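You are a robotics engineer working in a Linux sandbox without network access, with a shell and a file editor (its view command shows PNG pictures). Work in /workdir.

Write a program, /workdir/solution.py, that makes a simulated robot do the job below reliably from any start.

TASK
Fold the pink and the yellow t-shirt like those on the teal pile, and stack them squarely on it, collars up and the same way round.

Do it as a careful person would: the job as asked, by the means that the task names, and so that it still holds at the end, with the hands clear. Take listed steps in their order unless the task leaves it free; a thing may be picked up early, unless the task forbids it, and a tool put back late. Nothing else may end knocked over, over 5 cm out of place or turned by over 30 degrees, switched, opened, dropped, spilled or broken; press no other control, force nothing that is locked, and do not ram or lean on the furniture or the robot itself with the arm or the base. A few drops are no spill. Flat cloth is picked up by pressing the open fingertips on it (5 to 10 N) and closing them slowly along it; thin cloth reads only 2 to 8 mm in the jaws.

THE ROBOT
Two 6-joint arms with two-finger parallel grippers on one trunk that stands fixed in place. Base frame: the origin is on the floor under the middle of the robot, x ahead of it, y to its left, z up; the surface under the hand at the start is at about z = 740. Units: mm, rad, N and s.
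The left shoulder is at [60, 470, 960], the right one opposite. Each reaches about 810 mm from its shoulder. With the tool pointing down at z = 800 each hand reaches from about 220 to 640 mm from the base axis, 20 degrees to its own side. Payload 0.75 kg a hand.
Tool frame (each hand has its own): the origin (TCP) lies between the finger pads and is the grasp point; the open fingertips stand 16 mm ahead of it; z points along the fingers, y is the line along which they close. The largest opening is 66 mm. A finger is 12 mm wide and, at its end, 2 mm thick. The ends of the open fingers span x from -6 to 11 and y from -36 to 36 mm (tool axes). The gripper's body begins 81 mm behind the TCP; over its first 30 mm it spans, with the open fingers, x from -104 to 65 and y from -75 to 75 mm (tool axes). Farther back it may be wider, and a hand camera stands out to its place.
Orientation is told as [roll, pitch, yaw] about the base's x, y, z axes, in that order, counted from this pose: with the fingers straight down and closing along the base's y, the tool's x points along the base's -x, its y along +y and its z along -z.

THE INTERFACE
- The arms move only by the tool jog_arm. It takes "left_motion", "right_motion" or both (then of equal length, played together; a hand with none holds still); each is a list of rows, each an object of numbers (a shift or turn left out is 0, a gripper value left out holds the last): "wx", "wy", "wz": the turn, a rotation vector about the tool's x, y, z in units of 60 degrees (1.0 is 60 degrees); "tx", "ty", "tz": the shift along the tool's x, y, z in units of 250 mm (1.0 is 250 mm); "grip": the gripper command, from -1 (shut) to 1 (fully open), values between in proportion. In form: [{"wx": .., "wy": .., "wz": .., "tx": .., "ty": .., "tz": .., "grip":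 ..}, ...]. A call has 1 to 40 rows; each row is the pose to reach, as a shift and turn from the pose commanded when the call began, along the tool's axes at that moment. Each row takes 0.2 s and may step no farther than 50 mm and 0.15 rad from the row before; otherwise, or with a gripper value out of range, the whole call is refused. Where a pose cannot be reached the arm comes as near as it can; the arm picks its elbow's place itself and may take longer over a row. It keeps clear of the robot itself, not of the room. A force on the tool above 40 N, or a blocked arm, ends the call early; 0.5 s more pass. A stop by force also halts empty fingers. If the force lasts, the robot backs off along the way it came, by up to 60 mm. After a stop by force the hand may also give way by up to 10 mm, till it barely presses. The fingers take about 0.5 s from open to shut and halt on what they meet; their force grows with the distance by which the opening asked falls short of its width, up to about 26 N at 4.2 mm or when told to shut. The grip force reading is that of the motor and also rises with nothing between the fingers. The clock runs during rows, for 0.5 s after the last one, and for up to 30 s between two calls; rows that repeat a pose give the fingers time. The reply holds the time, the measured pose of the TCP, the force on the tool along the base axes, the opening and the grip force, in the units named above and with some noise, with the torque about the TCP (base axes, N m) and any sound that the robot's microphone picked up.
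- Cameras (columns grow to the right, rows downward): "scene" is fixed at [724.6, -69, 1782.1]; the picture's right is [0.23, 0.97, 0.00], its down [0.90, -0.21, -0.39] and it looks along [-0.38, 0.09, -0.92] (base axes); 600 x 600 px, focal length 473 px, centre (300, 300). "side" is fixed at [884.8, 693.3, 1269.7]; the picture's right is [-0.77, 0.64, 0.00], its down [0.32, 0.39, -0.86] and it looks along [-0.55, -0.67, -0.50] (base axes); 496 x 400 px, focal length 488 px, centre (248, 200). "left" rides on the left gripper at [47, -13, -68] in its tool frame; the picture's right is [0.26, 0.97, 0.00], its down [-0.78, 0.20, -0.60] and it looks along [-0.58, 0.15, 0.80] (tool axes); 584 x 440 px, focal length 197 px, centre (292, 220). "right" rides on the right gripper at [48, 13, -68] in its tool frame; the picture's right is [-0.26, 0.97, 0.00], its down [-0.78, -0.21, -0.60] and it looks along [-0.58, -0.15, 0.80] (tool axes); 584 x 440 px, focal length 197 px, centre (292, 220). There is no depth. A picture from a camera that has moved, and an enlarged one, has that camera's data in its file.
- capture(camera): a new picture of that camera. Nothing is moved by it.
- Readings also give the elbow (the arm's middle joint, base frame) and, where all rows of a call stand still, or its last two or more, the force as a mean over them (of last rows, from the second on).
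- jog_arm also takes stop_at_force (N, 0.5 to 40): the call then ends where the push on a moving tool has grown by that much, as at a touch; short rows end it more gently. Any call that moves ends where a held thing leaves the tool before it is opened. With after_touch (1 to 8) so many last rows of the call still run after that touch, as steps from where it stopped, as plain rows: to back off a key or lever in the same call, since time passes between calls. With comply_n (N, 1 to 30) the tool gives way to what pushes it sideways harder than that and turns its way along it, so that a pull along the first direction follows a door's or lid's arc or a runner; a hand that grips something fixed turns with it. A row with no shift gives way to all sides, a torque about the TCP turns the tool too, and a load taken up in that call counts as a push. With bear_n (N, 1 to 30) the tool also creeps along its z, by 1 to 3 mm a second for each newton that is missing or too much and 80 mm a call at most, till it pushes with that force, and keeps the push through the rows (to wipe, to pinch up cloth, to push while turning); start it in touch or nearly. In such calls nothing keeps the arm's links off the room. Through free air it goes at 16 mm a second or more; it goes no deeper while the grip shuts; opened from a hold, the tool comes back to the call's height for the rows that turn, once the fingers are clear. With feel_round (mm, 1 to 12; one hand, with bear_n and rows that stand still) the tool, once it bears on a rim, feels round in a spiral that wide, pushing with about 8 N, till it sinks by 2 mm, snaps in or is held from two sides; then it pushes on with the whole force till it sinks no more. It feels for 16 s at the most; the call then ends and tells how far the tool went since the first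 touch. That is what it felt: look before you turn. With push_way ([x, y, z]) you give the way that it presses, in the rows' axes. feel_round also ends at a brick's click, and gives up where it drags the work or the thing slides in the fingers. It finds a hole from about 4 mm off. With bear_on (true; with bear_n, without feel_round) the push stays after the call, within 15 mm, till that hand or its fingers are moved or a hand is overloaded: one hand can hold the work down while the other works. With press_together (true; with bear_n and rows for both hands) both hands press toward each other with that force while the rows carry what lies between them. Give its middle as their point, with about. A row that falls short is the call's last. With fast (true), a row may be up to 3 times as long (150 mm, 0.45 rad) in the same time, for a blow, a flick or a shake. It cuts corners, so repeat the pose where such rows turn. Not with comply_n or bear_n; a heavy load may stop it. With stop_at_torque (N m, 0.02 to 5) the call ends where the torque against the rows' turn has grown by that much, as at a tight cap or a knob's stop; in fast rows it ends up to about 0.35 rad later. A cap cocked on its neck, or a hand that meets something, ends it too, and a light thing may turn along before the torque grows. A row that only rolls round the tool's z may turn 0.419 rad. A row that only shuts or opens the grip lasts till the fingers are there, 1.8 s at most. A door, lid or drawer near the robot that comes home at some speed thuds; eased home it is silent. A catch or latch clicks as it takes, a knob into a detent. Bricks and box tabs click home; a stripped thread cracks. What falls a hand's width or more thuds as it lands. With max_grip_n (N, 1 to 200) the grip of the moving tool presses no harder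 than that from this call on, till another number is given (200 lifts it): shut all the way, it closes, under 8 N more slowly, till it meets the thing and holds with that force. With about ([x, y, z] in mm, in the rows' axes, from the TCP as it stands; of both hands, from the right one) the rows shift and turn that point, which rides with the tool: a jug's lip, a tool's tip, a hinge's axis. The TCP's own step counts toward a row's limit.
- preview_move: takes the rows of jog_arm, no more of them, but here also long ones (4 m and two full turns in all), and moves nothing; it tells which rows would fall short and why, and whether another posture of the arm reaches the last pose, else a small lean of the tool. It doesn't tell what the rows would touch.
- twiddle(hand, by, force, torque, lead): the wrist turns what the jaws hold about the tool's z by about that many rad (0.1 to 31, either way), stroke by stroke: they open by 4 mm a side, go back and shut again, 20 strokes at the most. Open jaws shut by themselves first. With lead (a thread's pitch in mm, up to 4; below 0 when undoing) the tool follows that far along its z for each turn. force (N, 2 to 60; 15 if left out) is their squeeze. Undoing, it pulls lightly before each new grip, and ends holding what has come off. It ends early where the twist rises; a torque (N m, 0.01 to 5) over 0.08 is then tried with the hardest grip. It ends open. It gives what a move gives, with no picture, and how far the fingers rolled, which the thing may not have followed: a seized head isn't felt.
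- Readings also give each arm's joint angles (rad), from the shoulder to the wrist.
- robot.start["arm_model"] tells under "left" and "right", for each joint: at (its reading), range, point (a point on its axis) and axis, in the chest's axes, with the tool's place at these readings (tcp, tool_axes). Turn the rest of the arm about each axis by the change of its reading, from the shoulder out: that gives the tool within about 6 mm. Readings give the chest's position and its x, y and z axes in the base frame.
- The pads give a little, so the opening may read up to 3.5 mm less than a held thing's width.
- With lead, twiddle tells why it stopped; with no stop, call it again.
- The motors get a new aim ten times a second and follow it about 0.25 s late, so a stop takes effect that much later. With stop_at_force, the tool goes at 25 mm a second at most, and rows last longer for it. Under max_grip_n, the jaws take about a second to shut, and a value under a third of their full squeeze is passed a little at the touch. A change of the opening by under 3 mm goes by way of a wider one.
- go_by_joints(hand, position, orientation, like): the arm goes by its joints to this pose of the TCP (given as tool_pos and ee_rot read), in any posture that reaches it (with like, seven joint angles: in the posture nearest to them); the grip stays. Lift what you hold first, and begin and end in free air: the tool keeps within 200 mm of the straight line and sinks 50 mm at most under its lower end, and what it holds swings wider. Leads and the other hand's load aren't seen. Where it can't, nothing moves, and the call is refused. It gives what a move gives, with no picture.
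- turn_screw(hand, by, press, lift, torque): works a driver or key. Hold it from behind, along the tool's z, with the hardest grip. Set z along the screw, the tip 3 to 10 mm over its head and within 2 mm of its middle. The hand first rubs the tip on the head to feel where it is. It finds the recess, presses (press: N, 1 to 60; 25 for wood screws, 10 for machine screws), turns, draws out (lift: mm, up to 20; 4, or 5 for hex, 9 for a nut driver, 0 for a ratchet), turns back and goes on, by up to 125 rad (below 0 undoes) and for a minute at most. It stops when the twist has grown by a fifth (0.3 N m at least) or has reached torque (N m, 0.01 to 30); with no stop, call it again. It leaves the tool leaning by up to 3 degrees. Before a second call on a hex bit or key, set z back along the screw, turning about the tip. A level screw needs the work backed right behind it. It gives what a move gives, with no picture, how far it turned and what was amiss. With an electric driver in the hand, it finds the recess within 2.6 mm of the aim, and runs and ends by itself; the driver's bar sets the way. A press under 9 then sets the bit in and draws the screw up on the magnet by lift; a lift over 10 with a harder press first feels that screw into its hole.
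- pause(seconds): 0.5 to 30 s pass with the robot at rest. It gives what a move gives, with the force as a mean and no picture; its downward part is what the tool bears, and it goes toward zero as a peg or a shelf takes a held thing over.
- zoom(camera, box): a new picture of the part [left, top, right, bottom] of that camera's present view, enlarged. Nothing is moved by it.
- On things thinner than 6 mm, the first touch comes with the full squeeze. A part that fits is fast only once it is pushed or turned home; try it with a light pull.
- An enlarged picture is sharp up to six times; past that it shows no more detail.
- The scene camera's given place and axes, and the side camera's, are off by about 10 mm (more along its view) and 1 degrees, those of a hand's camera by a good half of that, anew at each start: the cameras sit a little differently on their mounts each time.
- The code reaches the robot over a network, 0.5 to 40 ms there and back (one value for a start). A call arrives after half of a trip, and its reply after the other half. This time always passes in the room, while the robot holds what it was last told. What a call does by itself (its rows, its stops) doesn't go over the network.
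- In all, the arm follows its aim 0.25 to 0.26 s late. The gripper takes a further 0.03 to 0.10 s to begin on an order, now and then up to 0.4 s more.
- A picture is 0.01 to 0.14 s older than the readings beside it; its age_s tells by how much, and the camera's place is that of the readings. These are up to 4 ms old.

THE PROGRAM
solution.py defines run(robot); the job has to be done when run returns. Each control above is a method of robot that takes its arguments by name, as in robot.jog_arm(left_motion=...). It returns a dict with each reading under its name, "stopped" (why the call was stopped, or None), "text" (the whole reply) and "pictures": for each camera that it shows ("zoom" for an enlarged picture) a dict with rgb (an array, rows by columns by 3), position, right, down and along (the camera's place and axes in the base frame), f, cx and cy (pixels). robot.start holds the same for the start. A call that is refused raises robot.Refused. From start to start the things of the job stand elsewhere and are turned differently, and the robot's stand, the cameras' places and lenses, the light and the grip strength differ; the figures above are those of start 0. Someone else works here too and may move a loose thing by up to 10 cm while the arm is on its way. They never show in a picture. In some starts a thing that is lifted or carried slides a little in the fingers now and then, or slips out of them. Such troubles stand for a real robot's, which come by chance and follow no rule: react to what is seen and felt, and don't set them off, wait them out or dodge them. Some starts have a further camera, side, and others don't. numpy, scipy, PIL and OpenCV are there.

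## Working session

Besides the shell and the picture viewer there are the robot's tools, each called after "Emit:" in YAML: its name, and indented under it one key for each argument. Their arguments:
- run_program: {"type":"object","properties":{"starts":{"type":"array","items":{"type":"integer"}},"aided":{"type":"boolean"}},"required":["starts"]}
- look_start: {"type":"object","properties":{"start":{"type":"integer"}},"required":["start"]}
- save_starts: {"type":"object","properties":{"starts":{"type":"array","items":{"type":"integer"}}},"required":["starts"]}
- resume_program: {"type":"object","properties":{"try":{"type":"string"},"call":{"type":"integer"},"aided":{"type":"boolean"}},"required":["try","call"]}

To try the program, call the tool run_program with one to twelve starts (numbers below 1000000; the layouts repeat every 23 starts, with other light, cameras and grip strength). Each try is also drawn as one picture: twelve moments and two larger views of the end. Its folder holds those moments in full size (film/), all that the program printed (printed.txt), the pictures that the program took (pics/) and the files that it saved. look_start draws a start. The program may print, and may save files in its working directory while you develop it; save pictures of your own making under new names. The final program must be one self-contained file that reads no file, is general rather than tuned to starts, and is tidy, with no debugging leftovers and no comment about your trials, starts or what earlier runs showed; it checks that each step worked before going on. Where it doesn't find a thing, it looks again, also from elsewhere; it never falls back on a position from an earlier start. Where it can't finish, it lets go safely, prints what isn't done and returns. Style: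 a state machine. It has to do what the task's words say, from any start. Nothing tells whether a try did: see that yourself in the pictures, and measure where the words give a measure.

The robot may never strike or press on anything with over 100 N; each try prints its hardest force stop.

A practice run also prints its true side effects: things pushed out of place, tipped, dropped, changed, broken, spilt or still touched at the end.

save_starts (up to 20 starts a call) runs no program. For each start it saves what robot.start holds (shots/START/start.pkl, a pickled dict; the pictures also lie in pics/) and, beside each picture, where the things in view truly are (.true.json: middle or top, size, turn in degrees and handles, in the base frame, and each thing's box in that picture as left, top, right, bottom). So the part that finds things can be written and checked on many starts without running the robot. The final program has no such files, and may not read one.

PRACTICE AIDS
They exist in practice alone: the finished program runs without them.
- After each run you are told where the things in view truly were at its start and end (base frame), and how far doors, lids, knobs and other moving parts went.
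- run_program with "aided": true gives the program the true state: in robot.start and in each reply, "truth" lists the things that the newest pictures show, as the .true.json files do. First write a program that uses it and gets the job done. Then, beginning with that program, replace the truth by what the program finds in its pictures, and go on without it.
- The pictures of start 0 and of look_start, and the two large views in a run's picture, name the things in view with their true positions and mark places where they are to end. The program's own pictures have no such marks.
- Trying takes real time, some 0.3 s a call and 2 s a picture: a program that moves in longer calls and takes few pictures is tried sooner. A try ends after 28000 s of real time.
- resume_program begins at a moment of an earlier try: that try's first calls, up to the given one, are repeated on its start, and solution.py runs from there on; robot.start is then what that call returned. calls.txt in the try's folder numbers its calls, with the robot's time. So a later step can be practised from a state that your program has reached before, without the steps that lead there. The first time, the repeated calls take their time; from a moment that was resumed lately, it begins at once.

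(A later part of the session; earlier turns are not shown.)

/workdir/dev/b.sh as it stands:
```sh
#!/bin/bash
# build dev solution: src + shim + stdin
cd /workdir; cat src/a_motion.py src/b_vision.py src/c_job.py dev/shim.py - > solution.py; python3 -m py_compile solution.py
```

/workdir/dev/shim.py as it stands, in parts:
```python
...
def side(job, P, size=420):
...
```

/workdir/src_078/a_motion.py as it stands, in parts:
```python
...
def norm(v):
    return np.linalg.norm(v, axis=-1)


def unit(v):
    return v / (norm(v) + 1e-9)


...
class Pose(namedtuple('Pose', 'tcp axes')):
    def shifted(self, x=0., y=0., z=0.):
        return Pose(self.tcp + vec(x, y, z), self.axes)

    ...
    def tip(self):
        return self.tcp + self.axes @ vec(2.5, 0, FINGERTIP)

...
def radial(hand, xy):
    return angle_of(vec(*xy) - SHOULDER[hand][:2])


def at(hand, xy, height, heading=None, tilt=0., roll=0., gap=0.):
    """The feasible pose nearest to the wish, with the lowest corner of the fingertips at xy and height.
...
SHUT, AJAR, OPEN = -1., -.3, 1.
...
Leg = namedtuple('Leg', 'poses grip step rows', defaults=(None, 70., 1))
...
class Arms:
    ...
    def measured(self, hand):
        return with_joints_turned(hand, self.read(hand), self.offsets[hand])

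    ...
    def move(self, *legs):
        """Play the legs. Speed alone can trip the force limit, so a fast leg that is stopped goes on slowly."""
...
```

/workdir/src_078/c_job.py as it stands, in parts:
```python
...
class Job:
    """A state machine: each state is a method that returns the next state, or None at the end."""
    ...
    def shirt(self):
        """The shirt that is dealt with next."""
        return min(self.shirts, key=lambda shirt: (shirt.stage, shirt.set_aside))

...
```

```bash
cd /workdir; ls -d src_* ; for d in src_0*; do grep -A6 'def fold_over' $d/c_job.py | grep 'return at'; done | sort | uniq -c; rm -f view/t.png; F='square_up' C=45 python3 dev/g.py 300 6 runs/074_start{213,215,217,220,228,229} runs/071_start{207,191,211}
```

```text
src_058
src_059
src_063
src_065
src_069
src_071
src_074
src_078
      7             return at(hand, xy, .4 * norm(ways[hand]) * np.sin(np.pi * k) + 12 * k, outward * radial(hand, xy))
```

View /workdir/view/t.png

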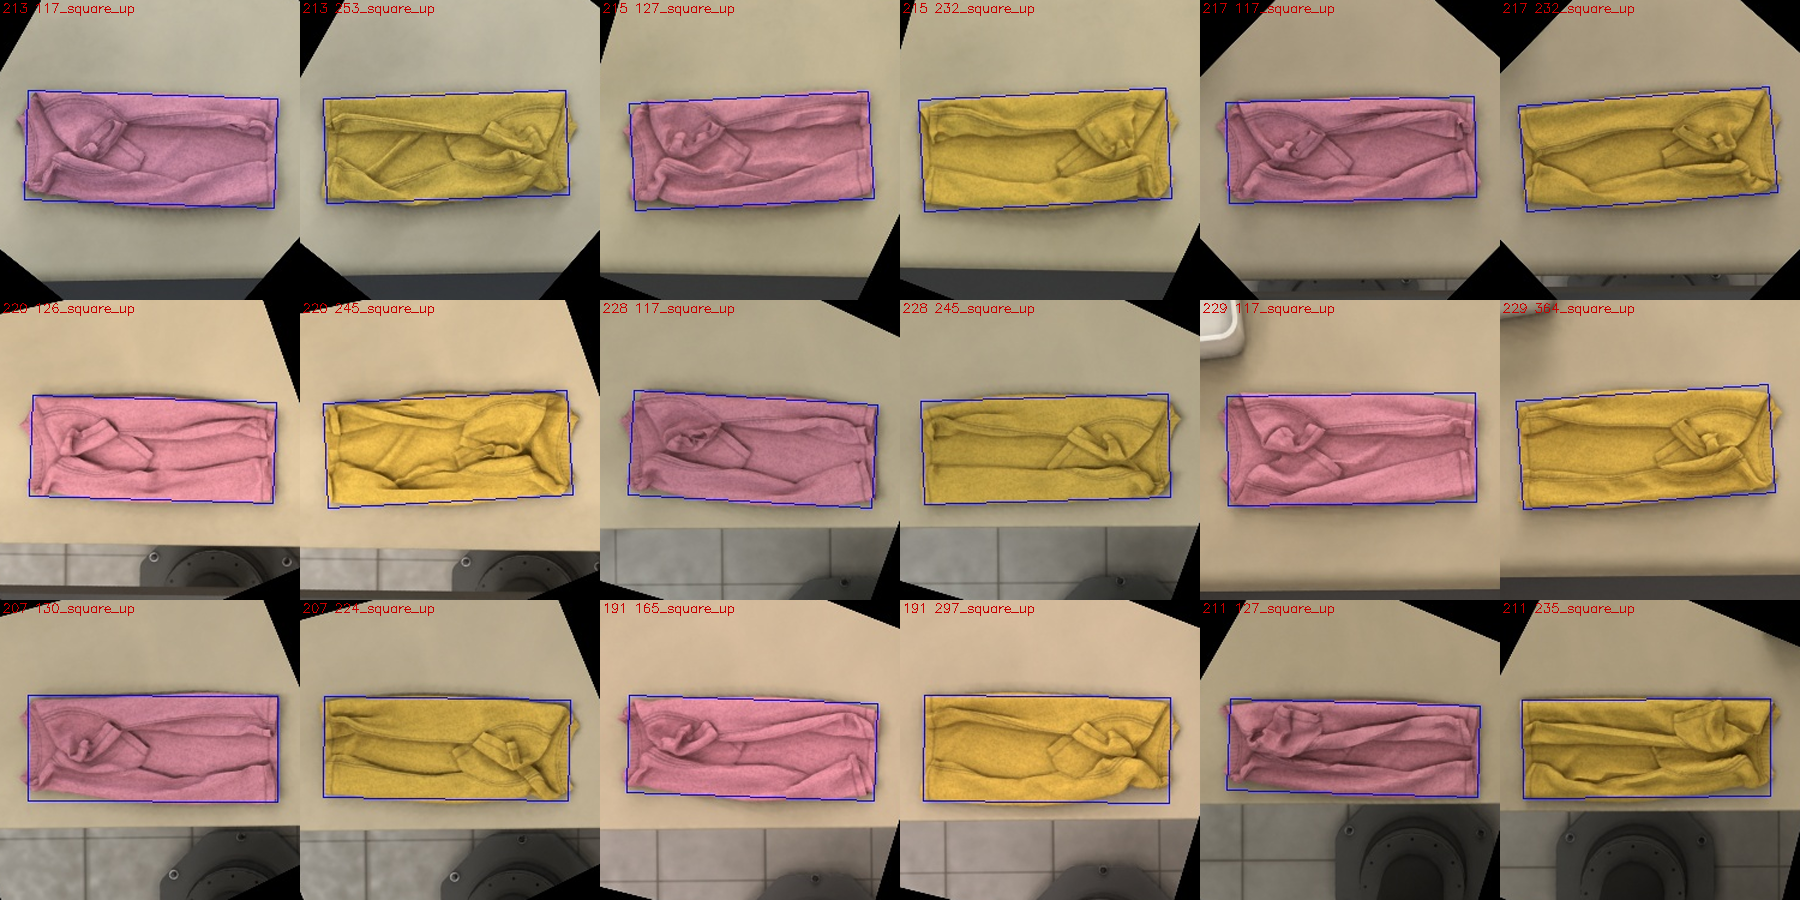

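```bash
cd /workdir && grep 'STATE \(first\|second\)_side' runs/074_start215/log.txt; cat > dev/h_x.py <<'EOF'
TILT, OUT, DRIFT = 52, .5, 35
def fold_over(self, ways, outward=1.):
    def arc(hand, k):
        xy = self.arms.measured(hand).tip[:2] + ways[hand] * (2 * k + 1 - np.cos(np.pi * k)) / 4
        return at(hand, xy, .4 * norm(ways[hand]) * np.sin(np.pi * k) + 12 * k, (outward+(OUT-outward)*k) * radial(hand, xy), TILT*min(1,1.3*k))
    arms=self.arms
    arms.move(*(Leg({h: arc(h, k) for h in ways}, step=45) for k in np.linspace(0, 1, 9)[1:]))
    side(self,arms.aim[self.shirt.at_hem].tip,260)
    if DRIFT: arms.move(Leg({h: arms.aim[h].shifted(z=1) for h in ways}, AJAR), Leg({h: arms.aim[h].shifted(*DRIFT*unit(ways[h]),3) for h in ways}, step=20))
Job.fold_over=fold_over
def STOP(job,name): return name=='swing'
EOF
dev/b.sh < dev/h_x.py
```

```text
STATE first_side call 110 t 124.6
STATE second_side call 117 t 136.9
STATE first_side call 215 t 256.6
STATE second_side call 222 t 268.5
```

```bash
cd /workdir; ls; wc -l src/*.py plain_078.py; cat dev/h_x.py
```

```text
__pycache__
dev
pics
plain_078.py
runs
shots
solution.py
src
src_058
src_059
src_063
src_065
src_069
src_071
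src_074
src_078
start0
view
   447 src/a_motion.py
   335 src/b_vision.py
   902 src/c_job.py
  1684 plain_078.py
  3368 total
TILT, OUT, DRIFT = 52, .5, 35
def fold_over(self, ways, outward=1.):
    def arc(hand, k):
        xy = self.arms.measured(hand).tip[:2] + ways[hand] * (2 * k + 1 - np.cos(np.pi * k)) / 4
        return at(hand, xy, .4 * norm(ways[hand]) * np.sin(np.pi * k) + 12 * k, (outward+(OUT-outward)*k) * radial(hand, xy), TILT*min(1,1.3*k))
    arms=self.arms
    arms.move(*(Leg({h: arc(h, k) for h in ways}, step=45) for k in np.linspace(0, 1, 9)[1:]))
    side(self,arms.aim[self.shirt.at_hem].tip,260)
    if DRIFT: arms.move(Leg({h: arms.aim[h].shifted(z=1) for h in ways}, AJAR), Leg({h: arms.aim[h].shifted(*DRIFT*unit(ways[h]),3) for h in ways}, step=20))
Job.fold_over=fold_over
def STOP(job,name): return name=='swing'
```

```bash
cd /workdir; cat src/c_job.py
```

```text
# ----------------------------------------------------------------- the job

NEAREST_X = 260.            # nearer than this the hands would meet the robot's stand
STRIP_WIDTH = 178.          # of a shirt with both sides folded in; it settles a little wider
FOLDED_HEIGHT = 21.
SCOOP_DEPTH = 48.           # how far from its open end a folded shirt is taken
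MAX_PICKS, MAX_SPREADS, MAX_TURNS, MAX_RETRIES = 12, 11, 5, 3
PATIENCE = 1500.            # seconds after which no shirt is begun anew
LOOSE, FOLDED, STACKED = range(3)
Layer = namedtuple('Layer', 'colour size offset')


def hem_hand(frame):
    """The hand on whose side the hem of a shirt with this frame lies."""
    return LEFT if frame.axes[0, 1] > 0 else RIGHT


class Shirt:
    def __init__(self, colour):
        self.colour = colour
        self.stage = LOOSE
        self.hand = None        # the hand on whose side it is shaken out
        self.keeper = None      # the hand that took hold of it last
        self.at_hem = None      # the hand at a hem corner, once the other has the shoulder above it
        self.shift = 0.         # how far to the left it is laid down next
        self.span = 0.          # distance between the hands with the cloth taut
        self.collar = 0.        # direction in which the collar lies
        self.box = None         # its outline once it is folded
        self.set_aside = False
        self.tidy = False
        self.visits = Counter()


class Job:
    """A state machine: each state is a method that returns the next state, or None at the end."""

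    def __init__(self, robot):
        self.arms, self.eyes = Arms(robot), Eyes(robot, 'scene', np.zeros(6))
        self.shirts = [Shirt('pink'), Shirt('yellow')]
        self.edge = self.near = 0.      # x of the table's edge, and of the nearest place to work at
        self.free = None                # a bare place on the table
        self.home = self.pile = None    # the pile's own place, and its frame while it is away from there
        self.layers = [Layer('teal', vec(PILE_LENGTH, PILE_WIDTH), vec(0, 0))]
        self.given_up = False

    @property
    def shirt(self):
        """The shirt that is dealt with next."""
        return min(self.shirts, key=lambda shirt: (shirt.stage, shirt.set_aside))

    @property
    def top(self):
        return PILE_HEIGHT + FOLDED_HEIGHT * (len(self.layers) - 1)

    @property
    def laying_x(self):
        """Where the hands end when they lay the shirt out, so that its far side stays in reach."""
        return min(self.near + 25, 410)

    @property
    def overhang(self):
        """How much of a shirt laid out there would hang over the table's edge."""
        return max(0, self.edge + 18 - self.laying_x)

    @property
    def ready_place(self):
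        """Where a folded shirt lies to be taken up by both hands."""
        x = max(self.edge + 92, 435)
        return vec(x, min(165, crossing(x - 58) + 42))

    @property
    def stacking_place(self):
        x = max(self.edge + 70, 430)
        return vec(x, -min(195, crossing(x + 52, 58) + 55))

    def run(self, state):
        """Run the states. A ValueError comes of a picture in which there is nothing to measure."""
        failures = Counter()
        while state:
            try:
                failures[state], state = 0, state()
            except (Mishap, ValueError, self.arms.robot.Refused) as mishap:
                print(f'{state.__name__}: {mishap}')
                failures[state] += 1
                state = self.recover(state, failures[state])

    def recover(self, state, failures):
        """The state to go on with after this one has failed so many times in a row."""
        arms, shaking_out = self.arms, state in (self.pick, self.trail, self.stretch, self.spread, self.first_side)
        if shaking_out and len(arms.holding()) == 1 and not arms.snagged and self.shirt.visits['trail'] < MAX_RETRIES:
            return self.trail
        self.put_down()
        if arms.snagged:
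            return self.pull_free if failures <= MAX_RETRIES else self.give_up
        if shaking_out:
            return self.plan
        if state in (self.turn_over, self.second_side, self.square_up, self.halve):
            return state if failures < MAX_RETRIES else self.plan
        if state == self.smooth:
            return state if failures < MAX_RETRIES else self.swing
        if state == self.scoop:
            return self.swing if failures <= MAX_RETRIES else self.begin_anew
        if state == self.lift:
            return self.begin_anew
        if state in (self.flip, self.withdraw):
            return self.inspect
        if failures < MAX_RETRIES:
            return state
        if state in (self.calibrate, self.make_room):
            return self.plan
        return self.report if state in (self.survey, self.return_pile) else self.give_up

    def plan(self):
        """Choose the next part of the job."""
        stage = self.shirt.stage
        if stage == FOLDED and not self.given_up:
            return self.bring if self.pile else self.fetch_pile
        if self.pile:
            return self.return_pile
        return self.pick if stage == LOOSE and not self.given_up else self.report

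    def begin_anew(self):
        """Count the shirt as loose again."""
        self.shirt.stage = LOOSE
        return self.plan

    def give_up(self):
        """Let go, and only put the pile back."""
        again, self.given_up, self.arms.snagged = self.given_up, True, None
        self.put_down()
        return self.report if again or self.arms.snagged else self.plan

    def report(self):
        """Print what is not done."""
        for shirt in self.shirts:
            if shirt.stage != STACKED or not shirt.tidy:
                lack = ('folded and stacked', 'stacked', 'lying squarely on the pile')[shirt.stage]
                print(f'not done: the {shirt.colour} shirt is not {lack}')
        if self.pile:
            print('not done: the pile is not back in its place')
        if self.arms.snagged:
            print(f'not done: cloth is still caught on the {self.arms.snagged} hand')

    # ------------------------------------------------------------ helpers

    def lift_hands(self, held):
        """Raise both hands; those that hold nothing open first and then go aside."""
        arms, empty = self.arms, [h for h in HANDS if h not in held]
        arms.leave(Leg({h: arms.aim[h].shifted(z=3) for h in empty}, 0., rows=3),
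                   Leg({h: at(h, arms.aim[h].tip[:2], max(180, arms.height(h))) for h in HANDS}), aside(*empty))

    def put_down(self):
        """Lay down what the hands hold, open them and clear the table."""
        arms = self.arms
        for _ in range(MAX_RETRIES):
            try:
                arms.unwind()
                if arms.snagged:
                    return
                held = arms.holding()
                self.lift_hands(held)
                if held:
                    ys = {h: 110 * SIDE[h] * (len(held) - 1) + 90 * bool(self.pile) for h in held}
                    arms.move(Leg({h: at(h, (self.near + 170, ys[h]), 480) for h in held}),
                              Leg({h: at(h, (self.near + 70, ys[h]), 30) for h in held}))
                    arms.release(*held)
                return
            except Mishap as mishap:
                print(f'put_down: {mishap}')

    def look_down(self, hand, xy, colour, height):
        """Look for the cloth with a hand's camera, from above xy."""
        arms = self.arms
        turning = [Leg({hand: at(hand, xy, 280, tilt=37, roll=roll)}, OPEN, step=110) for roll in (70, 155)]
        arms.move(*turning, rest(1))
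        eyes = Eyes(arms.robot, hand, arms.camera_error(hand))
        eyes.learn_table(vec(self.edge + 220, xy[1]))
        patch = eyes.look(colour, height)
        arms.move(turning[0], parked(hand))
        return patch

    def see(self, colour=None, height=4.):
        """The cloth of this colour; if it is not found, look with the arms out of the way, then from the hands."""
        colour, arms = colour or self.shirt.colour, self.arms
        patch, empty = self.eyes.look(colour, height), [h for h in HANDS if not arms.holds(h)]
        if patch is None and empty:
            arms.move(parked(*empty))
            patch = self.eyes.look(colour, height)
        for hand in empty if len(empty) == 2 else ():
            patch = patch or self.look_down(hand, vec(self.edge + 250, 350 * SIDE[hand]), colour, height)
        if patch is None:
            raise Mishap(f'no {colour} cloth is in view')
        return patch

    def see_pile(self):
        """The frame of the pile, as told by its top layer."""
        layer = self.layers[-1]
        patch = self.see(layer.colour, self.top - 3)
        if patch.outline[:, 0].min() < self.edge + 10:      # what is dark beside it is the floor, which hides nothing
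            patch.edges = patch.outline
        if len(patch.edges) < .8 * len(patch.outline):
            patch = self.look_down(RIGHT, patch.middle, layer.colour, self.top - 3) or patch
        frame = patch.top_of_pile(layer.size)
        return frame._replace(origin=frame.origin - layer.offset)

    def pinch(self, patch, wishes, opening=.1, top=0.):
        """Pinch cloth that lies at the height top; wishes gives (point, heading, tilt) for each hand."""
        def poses(shares):
            return {h: pressing(h, points[h], top, shares[h], *wishes[h][1:]).shifted(*-lag[h]) for h in wishes}

        arms, light = self.arms, dict.fromkeys(wishes, .1)
        push, lag = dict.fromkeys(wishes, 1.), dict.fromkeys(wishes, np.zeros(3))
        for attempt in range(MAX_RETRIES):
            grip, points = opening + .15 * attempt, {}
            for hand, (point, *posture) in wishes.items():
                jaw = at(hand, point, top, *posture).axes[:2, 1] * 16.5 * (grip + 1)
                points[hand] = patch.inside(point, 8 + 4 * attempt, jaw)
                if overreach(hand, points[hand]) > 25:
                    raise Mishap(f'the cloth at {points[hand].round()} is beyond the {hand} hand')
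            if not attempt:
                arms.move(Leg(raised(poses(light), 90), grip, step=110), Leg(raised(poses(light), 45)))
                most = {h: np.interp(norm(points[h] - SHOULDER[h][:2]), [280, 420], [3, 15]) for h in wishes}
                lag = {h: np.clip(arms.lag(h), (-6, -6, 0), (6, 6, most[h])) for h in wishes}
                if not arms.holding():
                    self.eyes.require_unmoved(patch)
            reopen = [Leg({h: arms.aim[h].shifted(z=12) for h in wishes}, grip, rows=2)] if attempt else []
            touching, pressed = poses(light), poses(push)
            try:
                arms.move(*reopen, Leg(raised(touching, 22)), Leg(touching), Leg(pressed, step=SLOW_STEP),
                          Leg(raised(pressed, -1), SHUT, SLOW_STEP))
            except Mishap:
                push = {h: push[h] - .25 for h in wishes}
                continue
            push = {h: push[h] + np.clip((12 - arms.support(h)) / 10, .1, .7) for h in wishes}
            least = TWO_LAYERS if attempt < MAX_RETRIES - 1 else HELD_WIDTH
            wishes = {h: wish for h, wish in wishes.items() if arms.opening(h) < least}
            if not wishes:
                return
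        raise Mishap('the fingers did not catch the cloth')

    def pinch_both(self, patch, wishes, opening=.1):
        """Pinch with both hands or with neither, so that the cloth stays as it lies."""
        try:
            self.pinch(patch, wishes, opening)
        except Mishap:
            if self.arms.holding():
                self.arms.let_go(*self.arms.holding())
            raise

    def within_reach(self, hand, points, slack):
        """Those of the points at which the hand can pinch."""
        return points[(points[:, 0] > max(self.edge, NEAREST_X)) & (overreach(hand, points) < slack)
                      & (norm(points - SHOULDER[hand][:2]) > 295)]

    def area_of(self, patch):
        """The area of a shirt that has been laid out, with the part that is hidden at the table's edge."""
        return patch.area + 420 * self.overhang

    def turn_back_overhang(self):
        """Fold the held edge onto the table; hanging over, it would pull the shirt to the floor."""
        if self.overhang > 10:
            self.fold_over(dict.fromkeys(HANDS, vec(2 * self.overhang, 0)), .5)

    def lay(self, ends, hang, end_height=6.):
        """Swing the shirt, which hangs this long, outward, let it touch down and draw it back up to ends."""
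        def both(ahead, height, step=70.):
            return Leg({h: at(h, ends[h] + vec(ahead, 0), height) for h in HANDS}, step=step)

        out = min(hang + 50, *(farthest_x(h, ends[h][1], hang + 15) - ends[h][0] for h in HANDS))
        self.arms.move(both(max(out - 330, 405 - self.laying_x), hang + 60), rest(4),
                       both(out, hang + 15, 145), rest(1), both(out, hang - 35), both(55, end_height + 65, 80),
                       Leg({h: at(h, ends[h], end_height, radial(h, ends[h]) / 2) for h in HANDS}, step=40))
        self.arms.require_hold(*HANDS)

    def fold_over(self, ways, outward=1.):
        """Carry what the hands hold over in an arc; outward is how far the fingers point away from the shoulder."""
        def arc(hand, k):
            xy = self.arms.measured(hand).tip[:2] + ways[hand] * (2 * k + 1 - np.cos(np.pi * k)) / 4
            return at(hand, xy, .4 * norm(ways[hand]) * np.sin(np.pi * k) + 12 * k, outward * radial(hand, xy))

        self.arms.move(*(Leg({h: arc(h, k) for h in ways}, step=45) for k in np.linspace(0, 1, 9)[1:]))

    def slide(self, hand, patch, start, goal, top, heading, force=8.):
        """Press the open fingertips on a thing this high, with this force at least, and draw it along."""
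        def above(xy, height, **leg):
            return Leg(raised({hand: at(hand, xy, top, heading, 25)}, height), OPEN, **leg)

        def press(xy):
            nonlocal level
            for _ in range(6):
                arms.move(Leg({hand: pressing(hand, xy, level, 1, heading, 25)}, step=45))
                missing = force - arms.support(hand)
                if missing < 3 or level < top - 45:
                    break
                level -= min(missing, 8)

        arms, level = self.arms, top - 4
        arms.move(above(start, 110, step=110), above(start, 45, rows=2))
        if patch:
            self.eyes.require_unmoved(patch)
        arms.move(above(start, 0, rows=2))
        press(start)
        began = arms.measured(hand).tip[:2]
        for share in .15, .55, 1:
            press(start + share * (goal - start))
        lead = vec(0, 0)        # a stretched arm gives way a long way before the thing starts to slide
        for most in 45, 25, 20:
            lack = goal - start - (arms.measured(hand).tip[:2] - began)
            if norm(lack) > 6:
                lead += np.clip(lack, -most, most)
                press(goal + lead)
< truncated lines 312-622 >
...]: patch.inside(cuff, 14)}
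        self.pinch_both(patch, {h: (drawn_in(h, starts[h]),) for h in HANDS})
        held = {h: frame.local(arms.measured(h).tip[:2])[1] for h in HANDS}
        deeper = 2 * (90 - np.clip(folds.mean() + STRIP_WIDTH, 80, 97))
        ways = {h: np.interp(held[h], [120, 140, 250], [65, 95, 250]) + deeper for h in HANDS}
        self.fold_over({h: -ways[h] * frame.axes[1] for h in HANDS})
        arms.release(*HANDS)
        shirt.collar = frame.angle + 180
        return self.square_up

    def square_up(self):
        """If need be, shove the strip clear of the table's edge, and its hem into the reach of both hands."""
        patch, side = self.see(height=8), SIDE[self.shirt.at_hem]
        frame, length, width = patch.box(90)
        if not (370 < length < 470 and 135 < width < 196):
            return self.plan
        corners = frame.point(side * vec(length / 2 - 16, -length / 2), width / 2 - 18)
        if corners[:, 0].min() < self.near + 16 or overreach(OTHER[self.shirt.at_hem], corners[0]) > 15:
            x = max(frame.origin[0], self.near + 20 + width / 2)
            y = side * min(side * frame.origin[1], crossing(x - width / 2 + 18) + 14 - length / 2)
            self.shove(patch, {h: frame.point(175 * SIDE[h], 0) for h in HANDS}, frame.origin, vec(x, y) - frame.origin,
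                       90 - frame.angle)
        return self.halve

    def halve(self):
        """Fold the hem over onto the shoulders."""
        arms, shirt, patch = self.arms, self.shirt, self.see(height=8)
        frame, length, width = patch.box(shirt.collar + 180)
        if not (370 < length < 470 and 135 < width < 205):
            return self.plan
        far, near, side = shirt.at_hem, OTHER[shirt.at_hem], SIDE[shirt.at_hem]
        frame = frame._replace(hand=-side)
        low, high = patch.extent(frame, 1, length / 2 - 25)
        across = {near: low + 18, far: high - 18}
        posture = {near: (75 * side, 46), far: (-70 * side, 30)}
        corners = {h: frame.point(patch.extent(frame, 0, across[h])[1] - 16, across[h]) for h in HANDS}
        self.pinch_both(patch, {h: (corners[h], *posture[h]) for h in HANDS}, .3)

        def hem_at(along, height):
            return Leg({h: at(h, frame.point(along, .92 * across[h]), height, *posture[h]) for h in HANDS}, step=45)

        drawn = np.interp(frame.origin[0], [480, 550], [155, 180]) - side * frame.origin[1]
        arms.move(Leg(raised(arms.aim, 50)), hem_at(drawn - 15, 150), hem_at(drawn, 230))
        arms.require_hold(*HANDS)
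        collar = np.clip(np.percentile(frame.local(self.see().outline)[:, 0], 1), drawn - 290, drawn - 230)
        arms.move(*(hem_at(collar + 266 - 137 * np.sin(a), 180 * np.cos(a) + 20 * np.sin(a))
                    for a in np.radians([0, 20, 40, 60, 75, 90])), hem_at(collar + 70, 22))
        arms.require_hold(*HANDS)
        arms.release(*HANDS)
        return self.smooth

    def smooth(self):
        """Hold the fold down with one hand and stroke the hem flat with the other, until few creases show."""
        arms, shirt, patch = self.arms, self.shirt, self.see(height=12)
        if abs(patch.middle[1]) > 130:
            self.slide_in(patch, 0)
            patch = self.see(height=12)
        held, start, tilt = (20, 62, 45) if shirt.visits['smooth'] else (24, 85, 35)
        shirt.visits['smooth'] += 1
        frame, length, _ = patch.box(shirt.collar)
        hand = LEFT if frame.axes[0, 1] > 0 else RIGHT
        other, side = OTHER[hand], SIDE[hand]

        def holding(across, share):
            return {other: pressing(other, frame.point(held - length / 2, .85 * across), 4, share, 75 * side, 45)}

        def stroking(along, across, height):
            return {hand: at(hand, frame.point(along - length / 2, across), height, -75 * side, tilt)}

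        for across, grip in (0, OPEN), (-55, .3), (55, .3):
            touching = holding(across, .1)
            arms.move(Leg({**raised(touching, 90), **stroking(110, across, 100)}, grip, step=110),
                      Leg({**raised(touching, 35), **stroking(start, across, 50)}), Leg(touching, step=SLOW_STEP),
                      Leg({**holding(across, 1), **stroking(start, across, 22)}, step=30))
            height = 18 - np.clip(arms.lag(hand)[2], -7, 6)
            arms.move(*(Leg(stroking(along, across, height), step=25) for along in (start + 15, length + 35)),
                      Leg(stroking(length + 50, across, 70)), Leg(raised(touching, 90)))
        arms.leave(aside(*HANDS))
        after = self.see(height=12)
        slid, box = norm(after.middle - patch.middle) > 45, after.box(frame.angle)
        shirt.collar = box.frame.angle
        if slid and box.width > box.length + 5:
            shirt.collar += np.copysign(90, frame.angle - box.frame.angle)
        if (slid or after.creases > .22) and shirt.visits['smooth'] < MAX_RETRIES:
            return self.smooth
        return self.swing if after.creases < .3 else self.begin_anew

    def swing(self):
        """Turn the folded shirt with two fingertips until it lies ready, its open end toward the robot."""
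        shirt, patch = self.shirt, self.see(height=12)
        frame, length, width = patch.box(shirt.collar)
        shirt.visits['swing'] += 1
        if not (180 < length < 255 and 135 < width < 212) or shirt.visits['swing'] > 6:
            return self.begin_anew
        shirt.collar, turn, way = frame.angle, wrap(180 - frame.angle), self.ready_place - frame.origin
        more_to_fold = any(other.stage == LOOSE for other in self.shirts if other is not shirt)
        if abs(turn) < 10 + 10 * more_to_fold and (norm(way) < 20 + 4 * shirt.visits['swing'] or more_to_fold):
            shirt.visits['swing'] = 0
            if more_to_fold:
                return self.set_aside
            shirt.stage, shirt.set_aside = FOLDED, False
            return self.scoop if self.pile else self.plan
        if abs(turn) > 40:
            spoke = frame.angle + 45 + 90 * round((45 - turn / 2 - frame.angle) / 90)
            spots = {h: frame.origin + 76 * SIDE[h] * toward(spoke) for h in HANDS}
        else:
            spots = {h: frame.point(np.interp(self.near, [340, 440], [0, 45]), -64 * SIDE[h]) for h in HANDS}
        if max(overreach(h, spots[h]) for h in HANDS) > 15:
            self.slide_in(patch, np.clip(frame.origin[1], 0, self.ready_place[1] - (70 if abs(turn) > 40 else 10)))
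            return self.swing
        x, y = Frame(frame.origin + way, turn).point(*spots[RIGHT] - frame.origin)
        way[1] -= max(0, y + 10 - crossing(x))
        self.shove(patch, spots, frame.origin, way, turn)
        shirt.collar = 180.
        return self.swing

    def set_aside(self):
        """Slide the first folded shirt out of the way of the second."""
        shirt, patch = self.shirt, self.see(height=12)
        shirt.visits['aside'] += 1
        if patch.middle[1] < 420 and shirt.visits['aside'] <= MAX_RETRIES:
            self.slide(LEFT, patch, patch.middle, vec(max(425, self.edge + 105), 500), 4, -20)
            return self.set_aside
        shirt.stage, shirt.set_aside = FOLDED, True
        return self.plan

    # ------------------------------------------------------------ stacking

    def fetch_pile(self):
        """Slide the pile to where both hands reach it."""
        self.arms.move(parked(*HANDS))
        try:
            self.slide_pile(self.stacking_place, 22)
        except Moved:
            if norm(self.pile.origin - self.home) < 30:
                self.home = self.pile = None
            raise
        return self.plan

    def bring(self):
        """Slide a folded shirt that was set aside back to the pile."""
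        patch = self.see(height=12)
        if norm(patch.middle - self.ready_place) > 70:
            self.slide_in(patch, self.ready_place[1])
        return self.swing

    def scoop(self):
        """Slip a finger under each side of the folded shirt and shut the hands."""
        def grazing(half):
            return {h: pose.shifted(z=eased[h]) for h, pose in sides(frame, along, half, -7, 52, 90, 60).poses.items()}

        def creep(half, goal):
            """Move in from half to goal and shut; a finger that presses digs in and sticks, so it is eased."""
            for _ in range(16):
                arms.move(Leg(grazing(half), step=10, rows=3))
                behind = {h: SIDE[h] * arms.lag(h)[:2] @ frame.axes[1] for h in HANDS}
                pushed_up = arms.lag(RIGHT)[2]
                if (arms.support(RIGHT) > 13 and pushed_up > -2) or (behind[RIGHT] > 6.5 and pushed_up > 2.5):
                    eased[RIGHT] += 2
                if behind[LEFT] > 10:
                    eased[LEFT] += 2
                elif half > goal:
                    half = max(goal, half - 10)
                else:
                    break
            arms.move(Leg(grazing(half + 1), SHUT))
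            return min(map(arms.opening, HANDS))

        arms, shirt, patch = self.arms, self.shirt, self.see(height=12)
        frame, length, width = shirt.box = patch.box(0)
        shirt.visits['scoop'] += 1
        along, inside = SCOOP_DEPTH - length / 2, max(46, width / 2 - 40)
        outside = max(width / 2, *np.abs(patch.extent(frame, 1, along, 14))) + 13
        arms.move(sides(frame, along, outside + 45, 170, 20, 90, grip=.85, step=100),
                  sides(frame, along, outside, 70, 52, 90, 60))
        self.eyes.require_unmoved(patch)
        eased = {LEFT: 3., RIGHT: 0.}
        arms.move(Leg(raised(grazing(outside), 25), step=50), Leg(grazing(outside), step=50, rows=3))
        eased = {h: eased[h] + arms.support(h) / 2.7 for h in HANDS}
        eased[RIGHT] += np.interp(self.near, [390, 440], [.5, 3.5]) + 1.5 * shirt.visits['stuck']
        try:
            thickness = creep(outside, inside)
            if thickness < BOTH_HALVES:
                arms.move(Leg(grazing(inside), .85))
                thickness = creep(inside - 6, inside - 12)
            if thickness < (BOTH_HALVES if shirt.visits['scoop'] < MAX_RETRIES else TWO_LAYERS):
                raise Mishap('the fingers did not get under the shirt')
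        except Mishap as mishap:
            shirt.visits['stuck'] += isinstance(mishap, Stopped)
            arms.move(Leg(raised(arms.aim, 4), .85), Leg(raised(grazing(outside + 10), 8), step=20))
            raise
        return self.lift

    def lift(self):
        """Draw the shirt taut and carry it, hanging, to the near end of the pile."""
        arms, top, (frame, length, width) = self.arms, self.top, self.shirt.box
        hang = length - SCOOP_DEPTH
        start = length / 2 - hang
        for half in width / 2 - vec(34, 27, 20, 13):
            arms.move(sides(frame, start, half, 45, 72, 90, step=20))
            if 2 * half - arms.span() > 13:
                break
        self.shirt.span = arms.span() + 4
        half = self.shirt.span / 2
        rise = sides(frame, start + 30, half, 120, 85, 120), sides(frame, start + 60, half, top + hang + 30, 85, 170)
        try:
            arms.move(*rise, sides(self.pile, -length / 2 - 21, half, top + hang + 36, 85, 180), rest(2))
            arms.require_hold(*HANDS)
        except Mishap:
            arms.move(rise[1], sides(frame, start + 60, half + 15, 60, 70, 90))
            raise
        return self.flip

    def flip(self):
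        """Roll the hands over, so that the shirt comes down on the pile face up, its fold first."""
        arms, shirt = self.arms, self.shirt
        hang, end = shirt.box.length - SCOOP_DEPTH, shirt.box.length / 2 - SCOOP_DEPTH - 8
        skew = (arms.lag(LEFT) - arms.lag(RIGHT)) * vec(.5, 0, .5)
        legs = [sides(self.pile, end - back, shirt.span / 2, self.top + height, tilt, roll)
                for back, height, tilt, roll in ((hang + 18, hang - 4, 85, 195), (.63 * hang, .82 * hang, 82, 225),
                                                 (.21 * hang, .46 * hang, 77, 255), (0, 17, 70, 270))]
        try:
            arms.move(*(Leg({h: leg.poses[h].shifted(*-SIDE[h] * skew) for h in HANDS}, step=35) for leg in legs))
        except Stopped:
            arms.move(legs[-1]._replace(step=SLOW_STEP))
        return self.withdraw

    def withdraw(self):
        """Draw each hand out sideways and stroke that side flat, while the other hand holds the pile down."""
        arms, held = self.arms, dict(self.arms.aim)
        here = Frame((held[LEFT].tip + held[RIGHT].tip)[:2] / 2, self.pile.angle)

        def off(hand, outward, up, unroll=20.):
            return {hand: held[hand].shifted(*outward * SIDE[hand] * here.axes[1], up).rolled(-unroll * SIDE[hand])}

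        def draw_out(hand, sag):
            """The legs for one hand, whose arm sinks by sag as it draws back."""
            return (Leg(off(hand, 3, 12 + sag / 4, 0), AJAR, rows=3), Leg(off(hand, 60, 18 + sag, 0), step=20),
                    Leg(off(hand, 60, 55)), Leg(off(hand, -30, 55), SHUT), Leg(off(hand, -30, sag / 2 - 3), step=30),
                    Leg(off(hand, 55, sag - 2), step=20), Leg(off(hand, 60, 55)))

        arms.move(Leg(off(RIGHT, 6, -10, 0), rows=2), *draw_out(LEFT, 10))
        arms.move(Leg(off(LEFT, -5, 50)), Leg(off(LEFT, -5, -12), step=25), *draw_out(RIGHT, 0))
        arms.leave(Leg({**off(LEFT, 5, 60), **off(RIGHT, 75, 60)}),
                   *(sides(here, 0, 190, self.top + 185, 60, roll, step=100) for roll in (220, 110)), parked(*HANDS))
        return self.inspect

    def inspect(self):
        """See whether the shirt lies folded and face up, squarely on the pile."""
        shirt, pile, patch = self.shirt, self.pile, self.see(height=self.top + FOLDED_HEIGHT - 3)
        frame, length, width = patch.box(pile.angle)
        shirt.visits['flip'] += 1
        shirt.tidy = (norm(frame.origin - pile.origin) < 32 and abs(frame.angle - pile.angle) < 13
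                      and 170 < length < 260 and 145 < width < 232 and patch.print_is_upright(pile.angle))
        if not shirt.tidy and shirt.visits['flip'] < MAX_RETRIES and self.arms.reply['t'] < PATIENCE - 60:
            return self.unstack
        shirt.stage = STACKED
        self.layers.append(Layer(shirt.colour, vec(length, width), frame.origin - pile.origin))
        return self.plan

    def unstack(self):
        """Take a shirt that came down badly off the pile, to fold it anew."""
        patch = self.see(height=self.top)
        point = patch.inside(self.pile.point(-20, 40), 20)
        if np.abs(self.pile.local(point)).max() < PILE_WIDTH / 2:
            self.pinch(patch, {RIGHT: (point,)}, top=self.top - 4)
            self.arms.move(Leg({RIGHT: at(RIGHT, point, self.top + 480)}))
            self.put_down()
        return self.begin_anew

    def return_pile(self):
        """Slide the pile back to where it was."""
        self.arms.move(parked(*HANDS))
        self.slide_pile(self.home, 20)
        self.pile = None
        return self.plan


def run(robot):
    job = Job(robot)
    job.run(job.survey)
```

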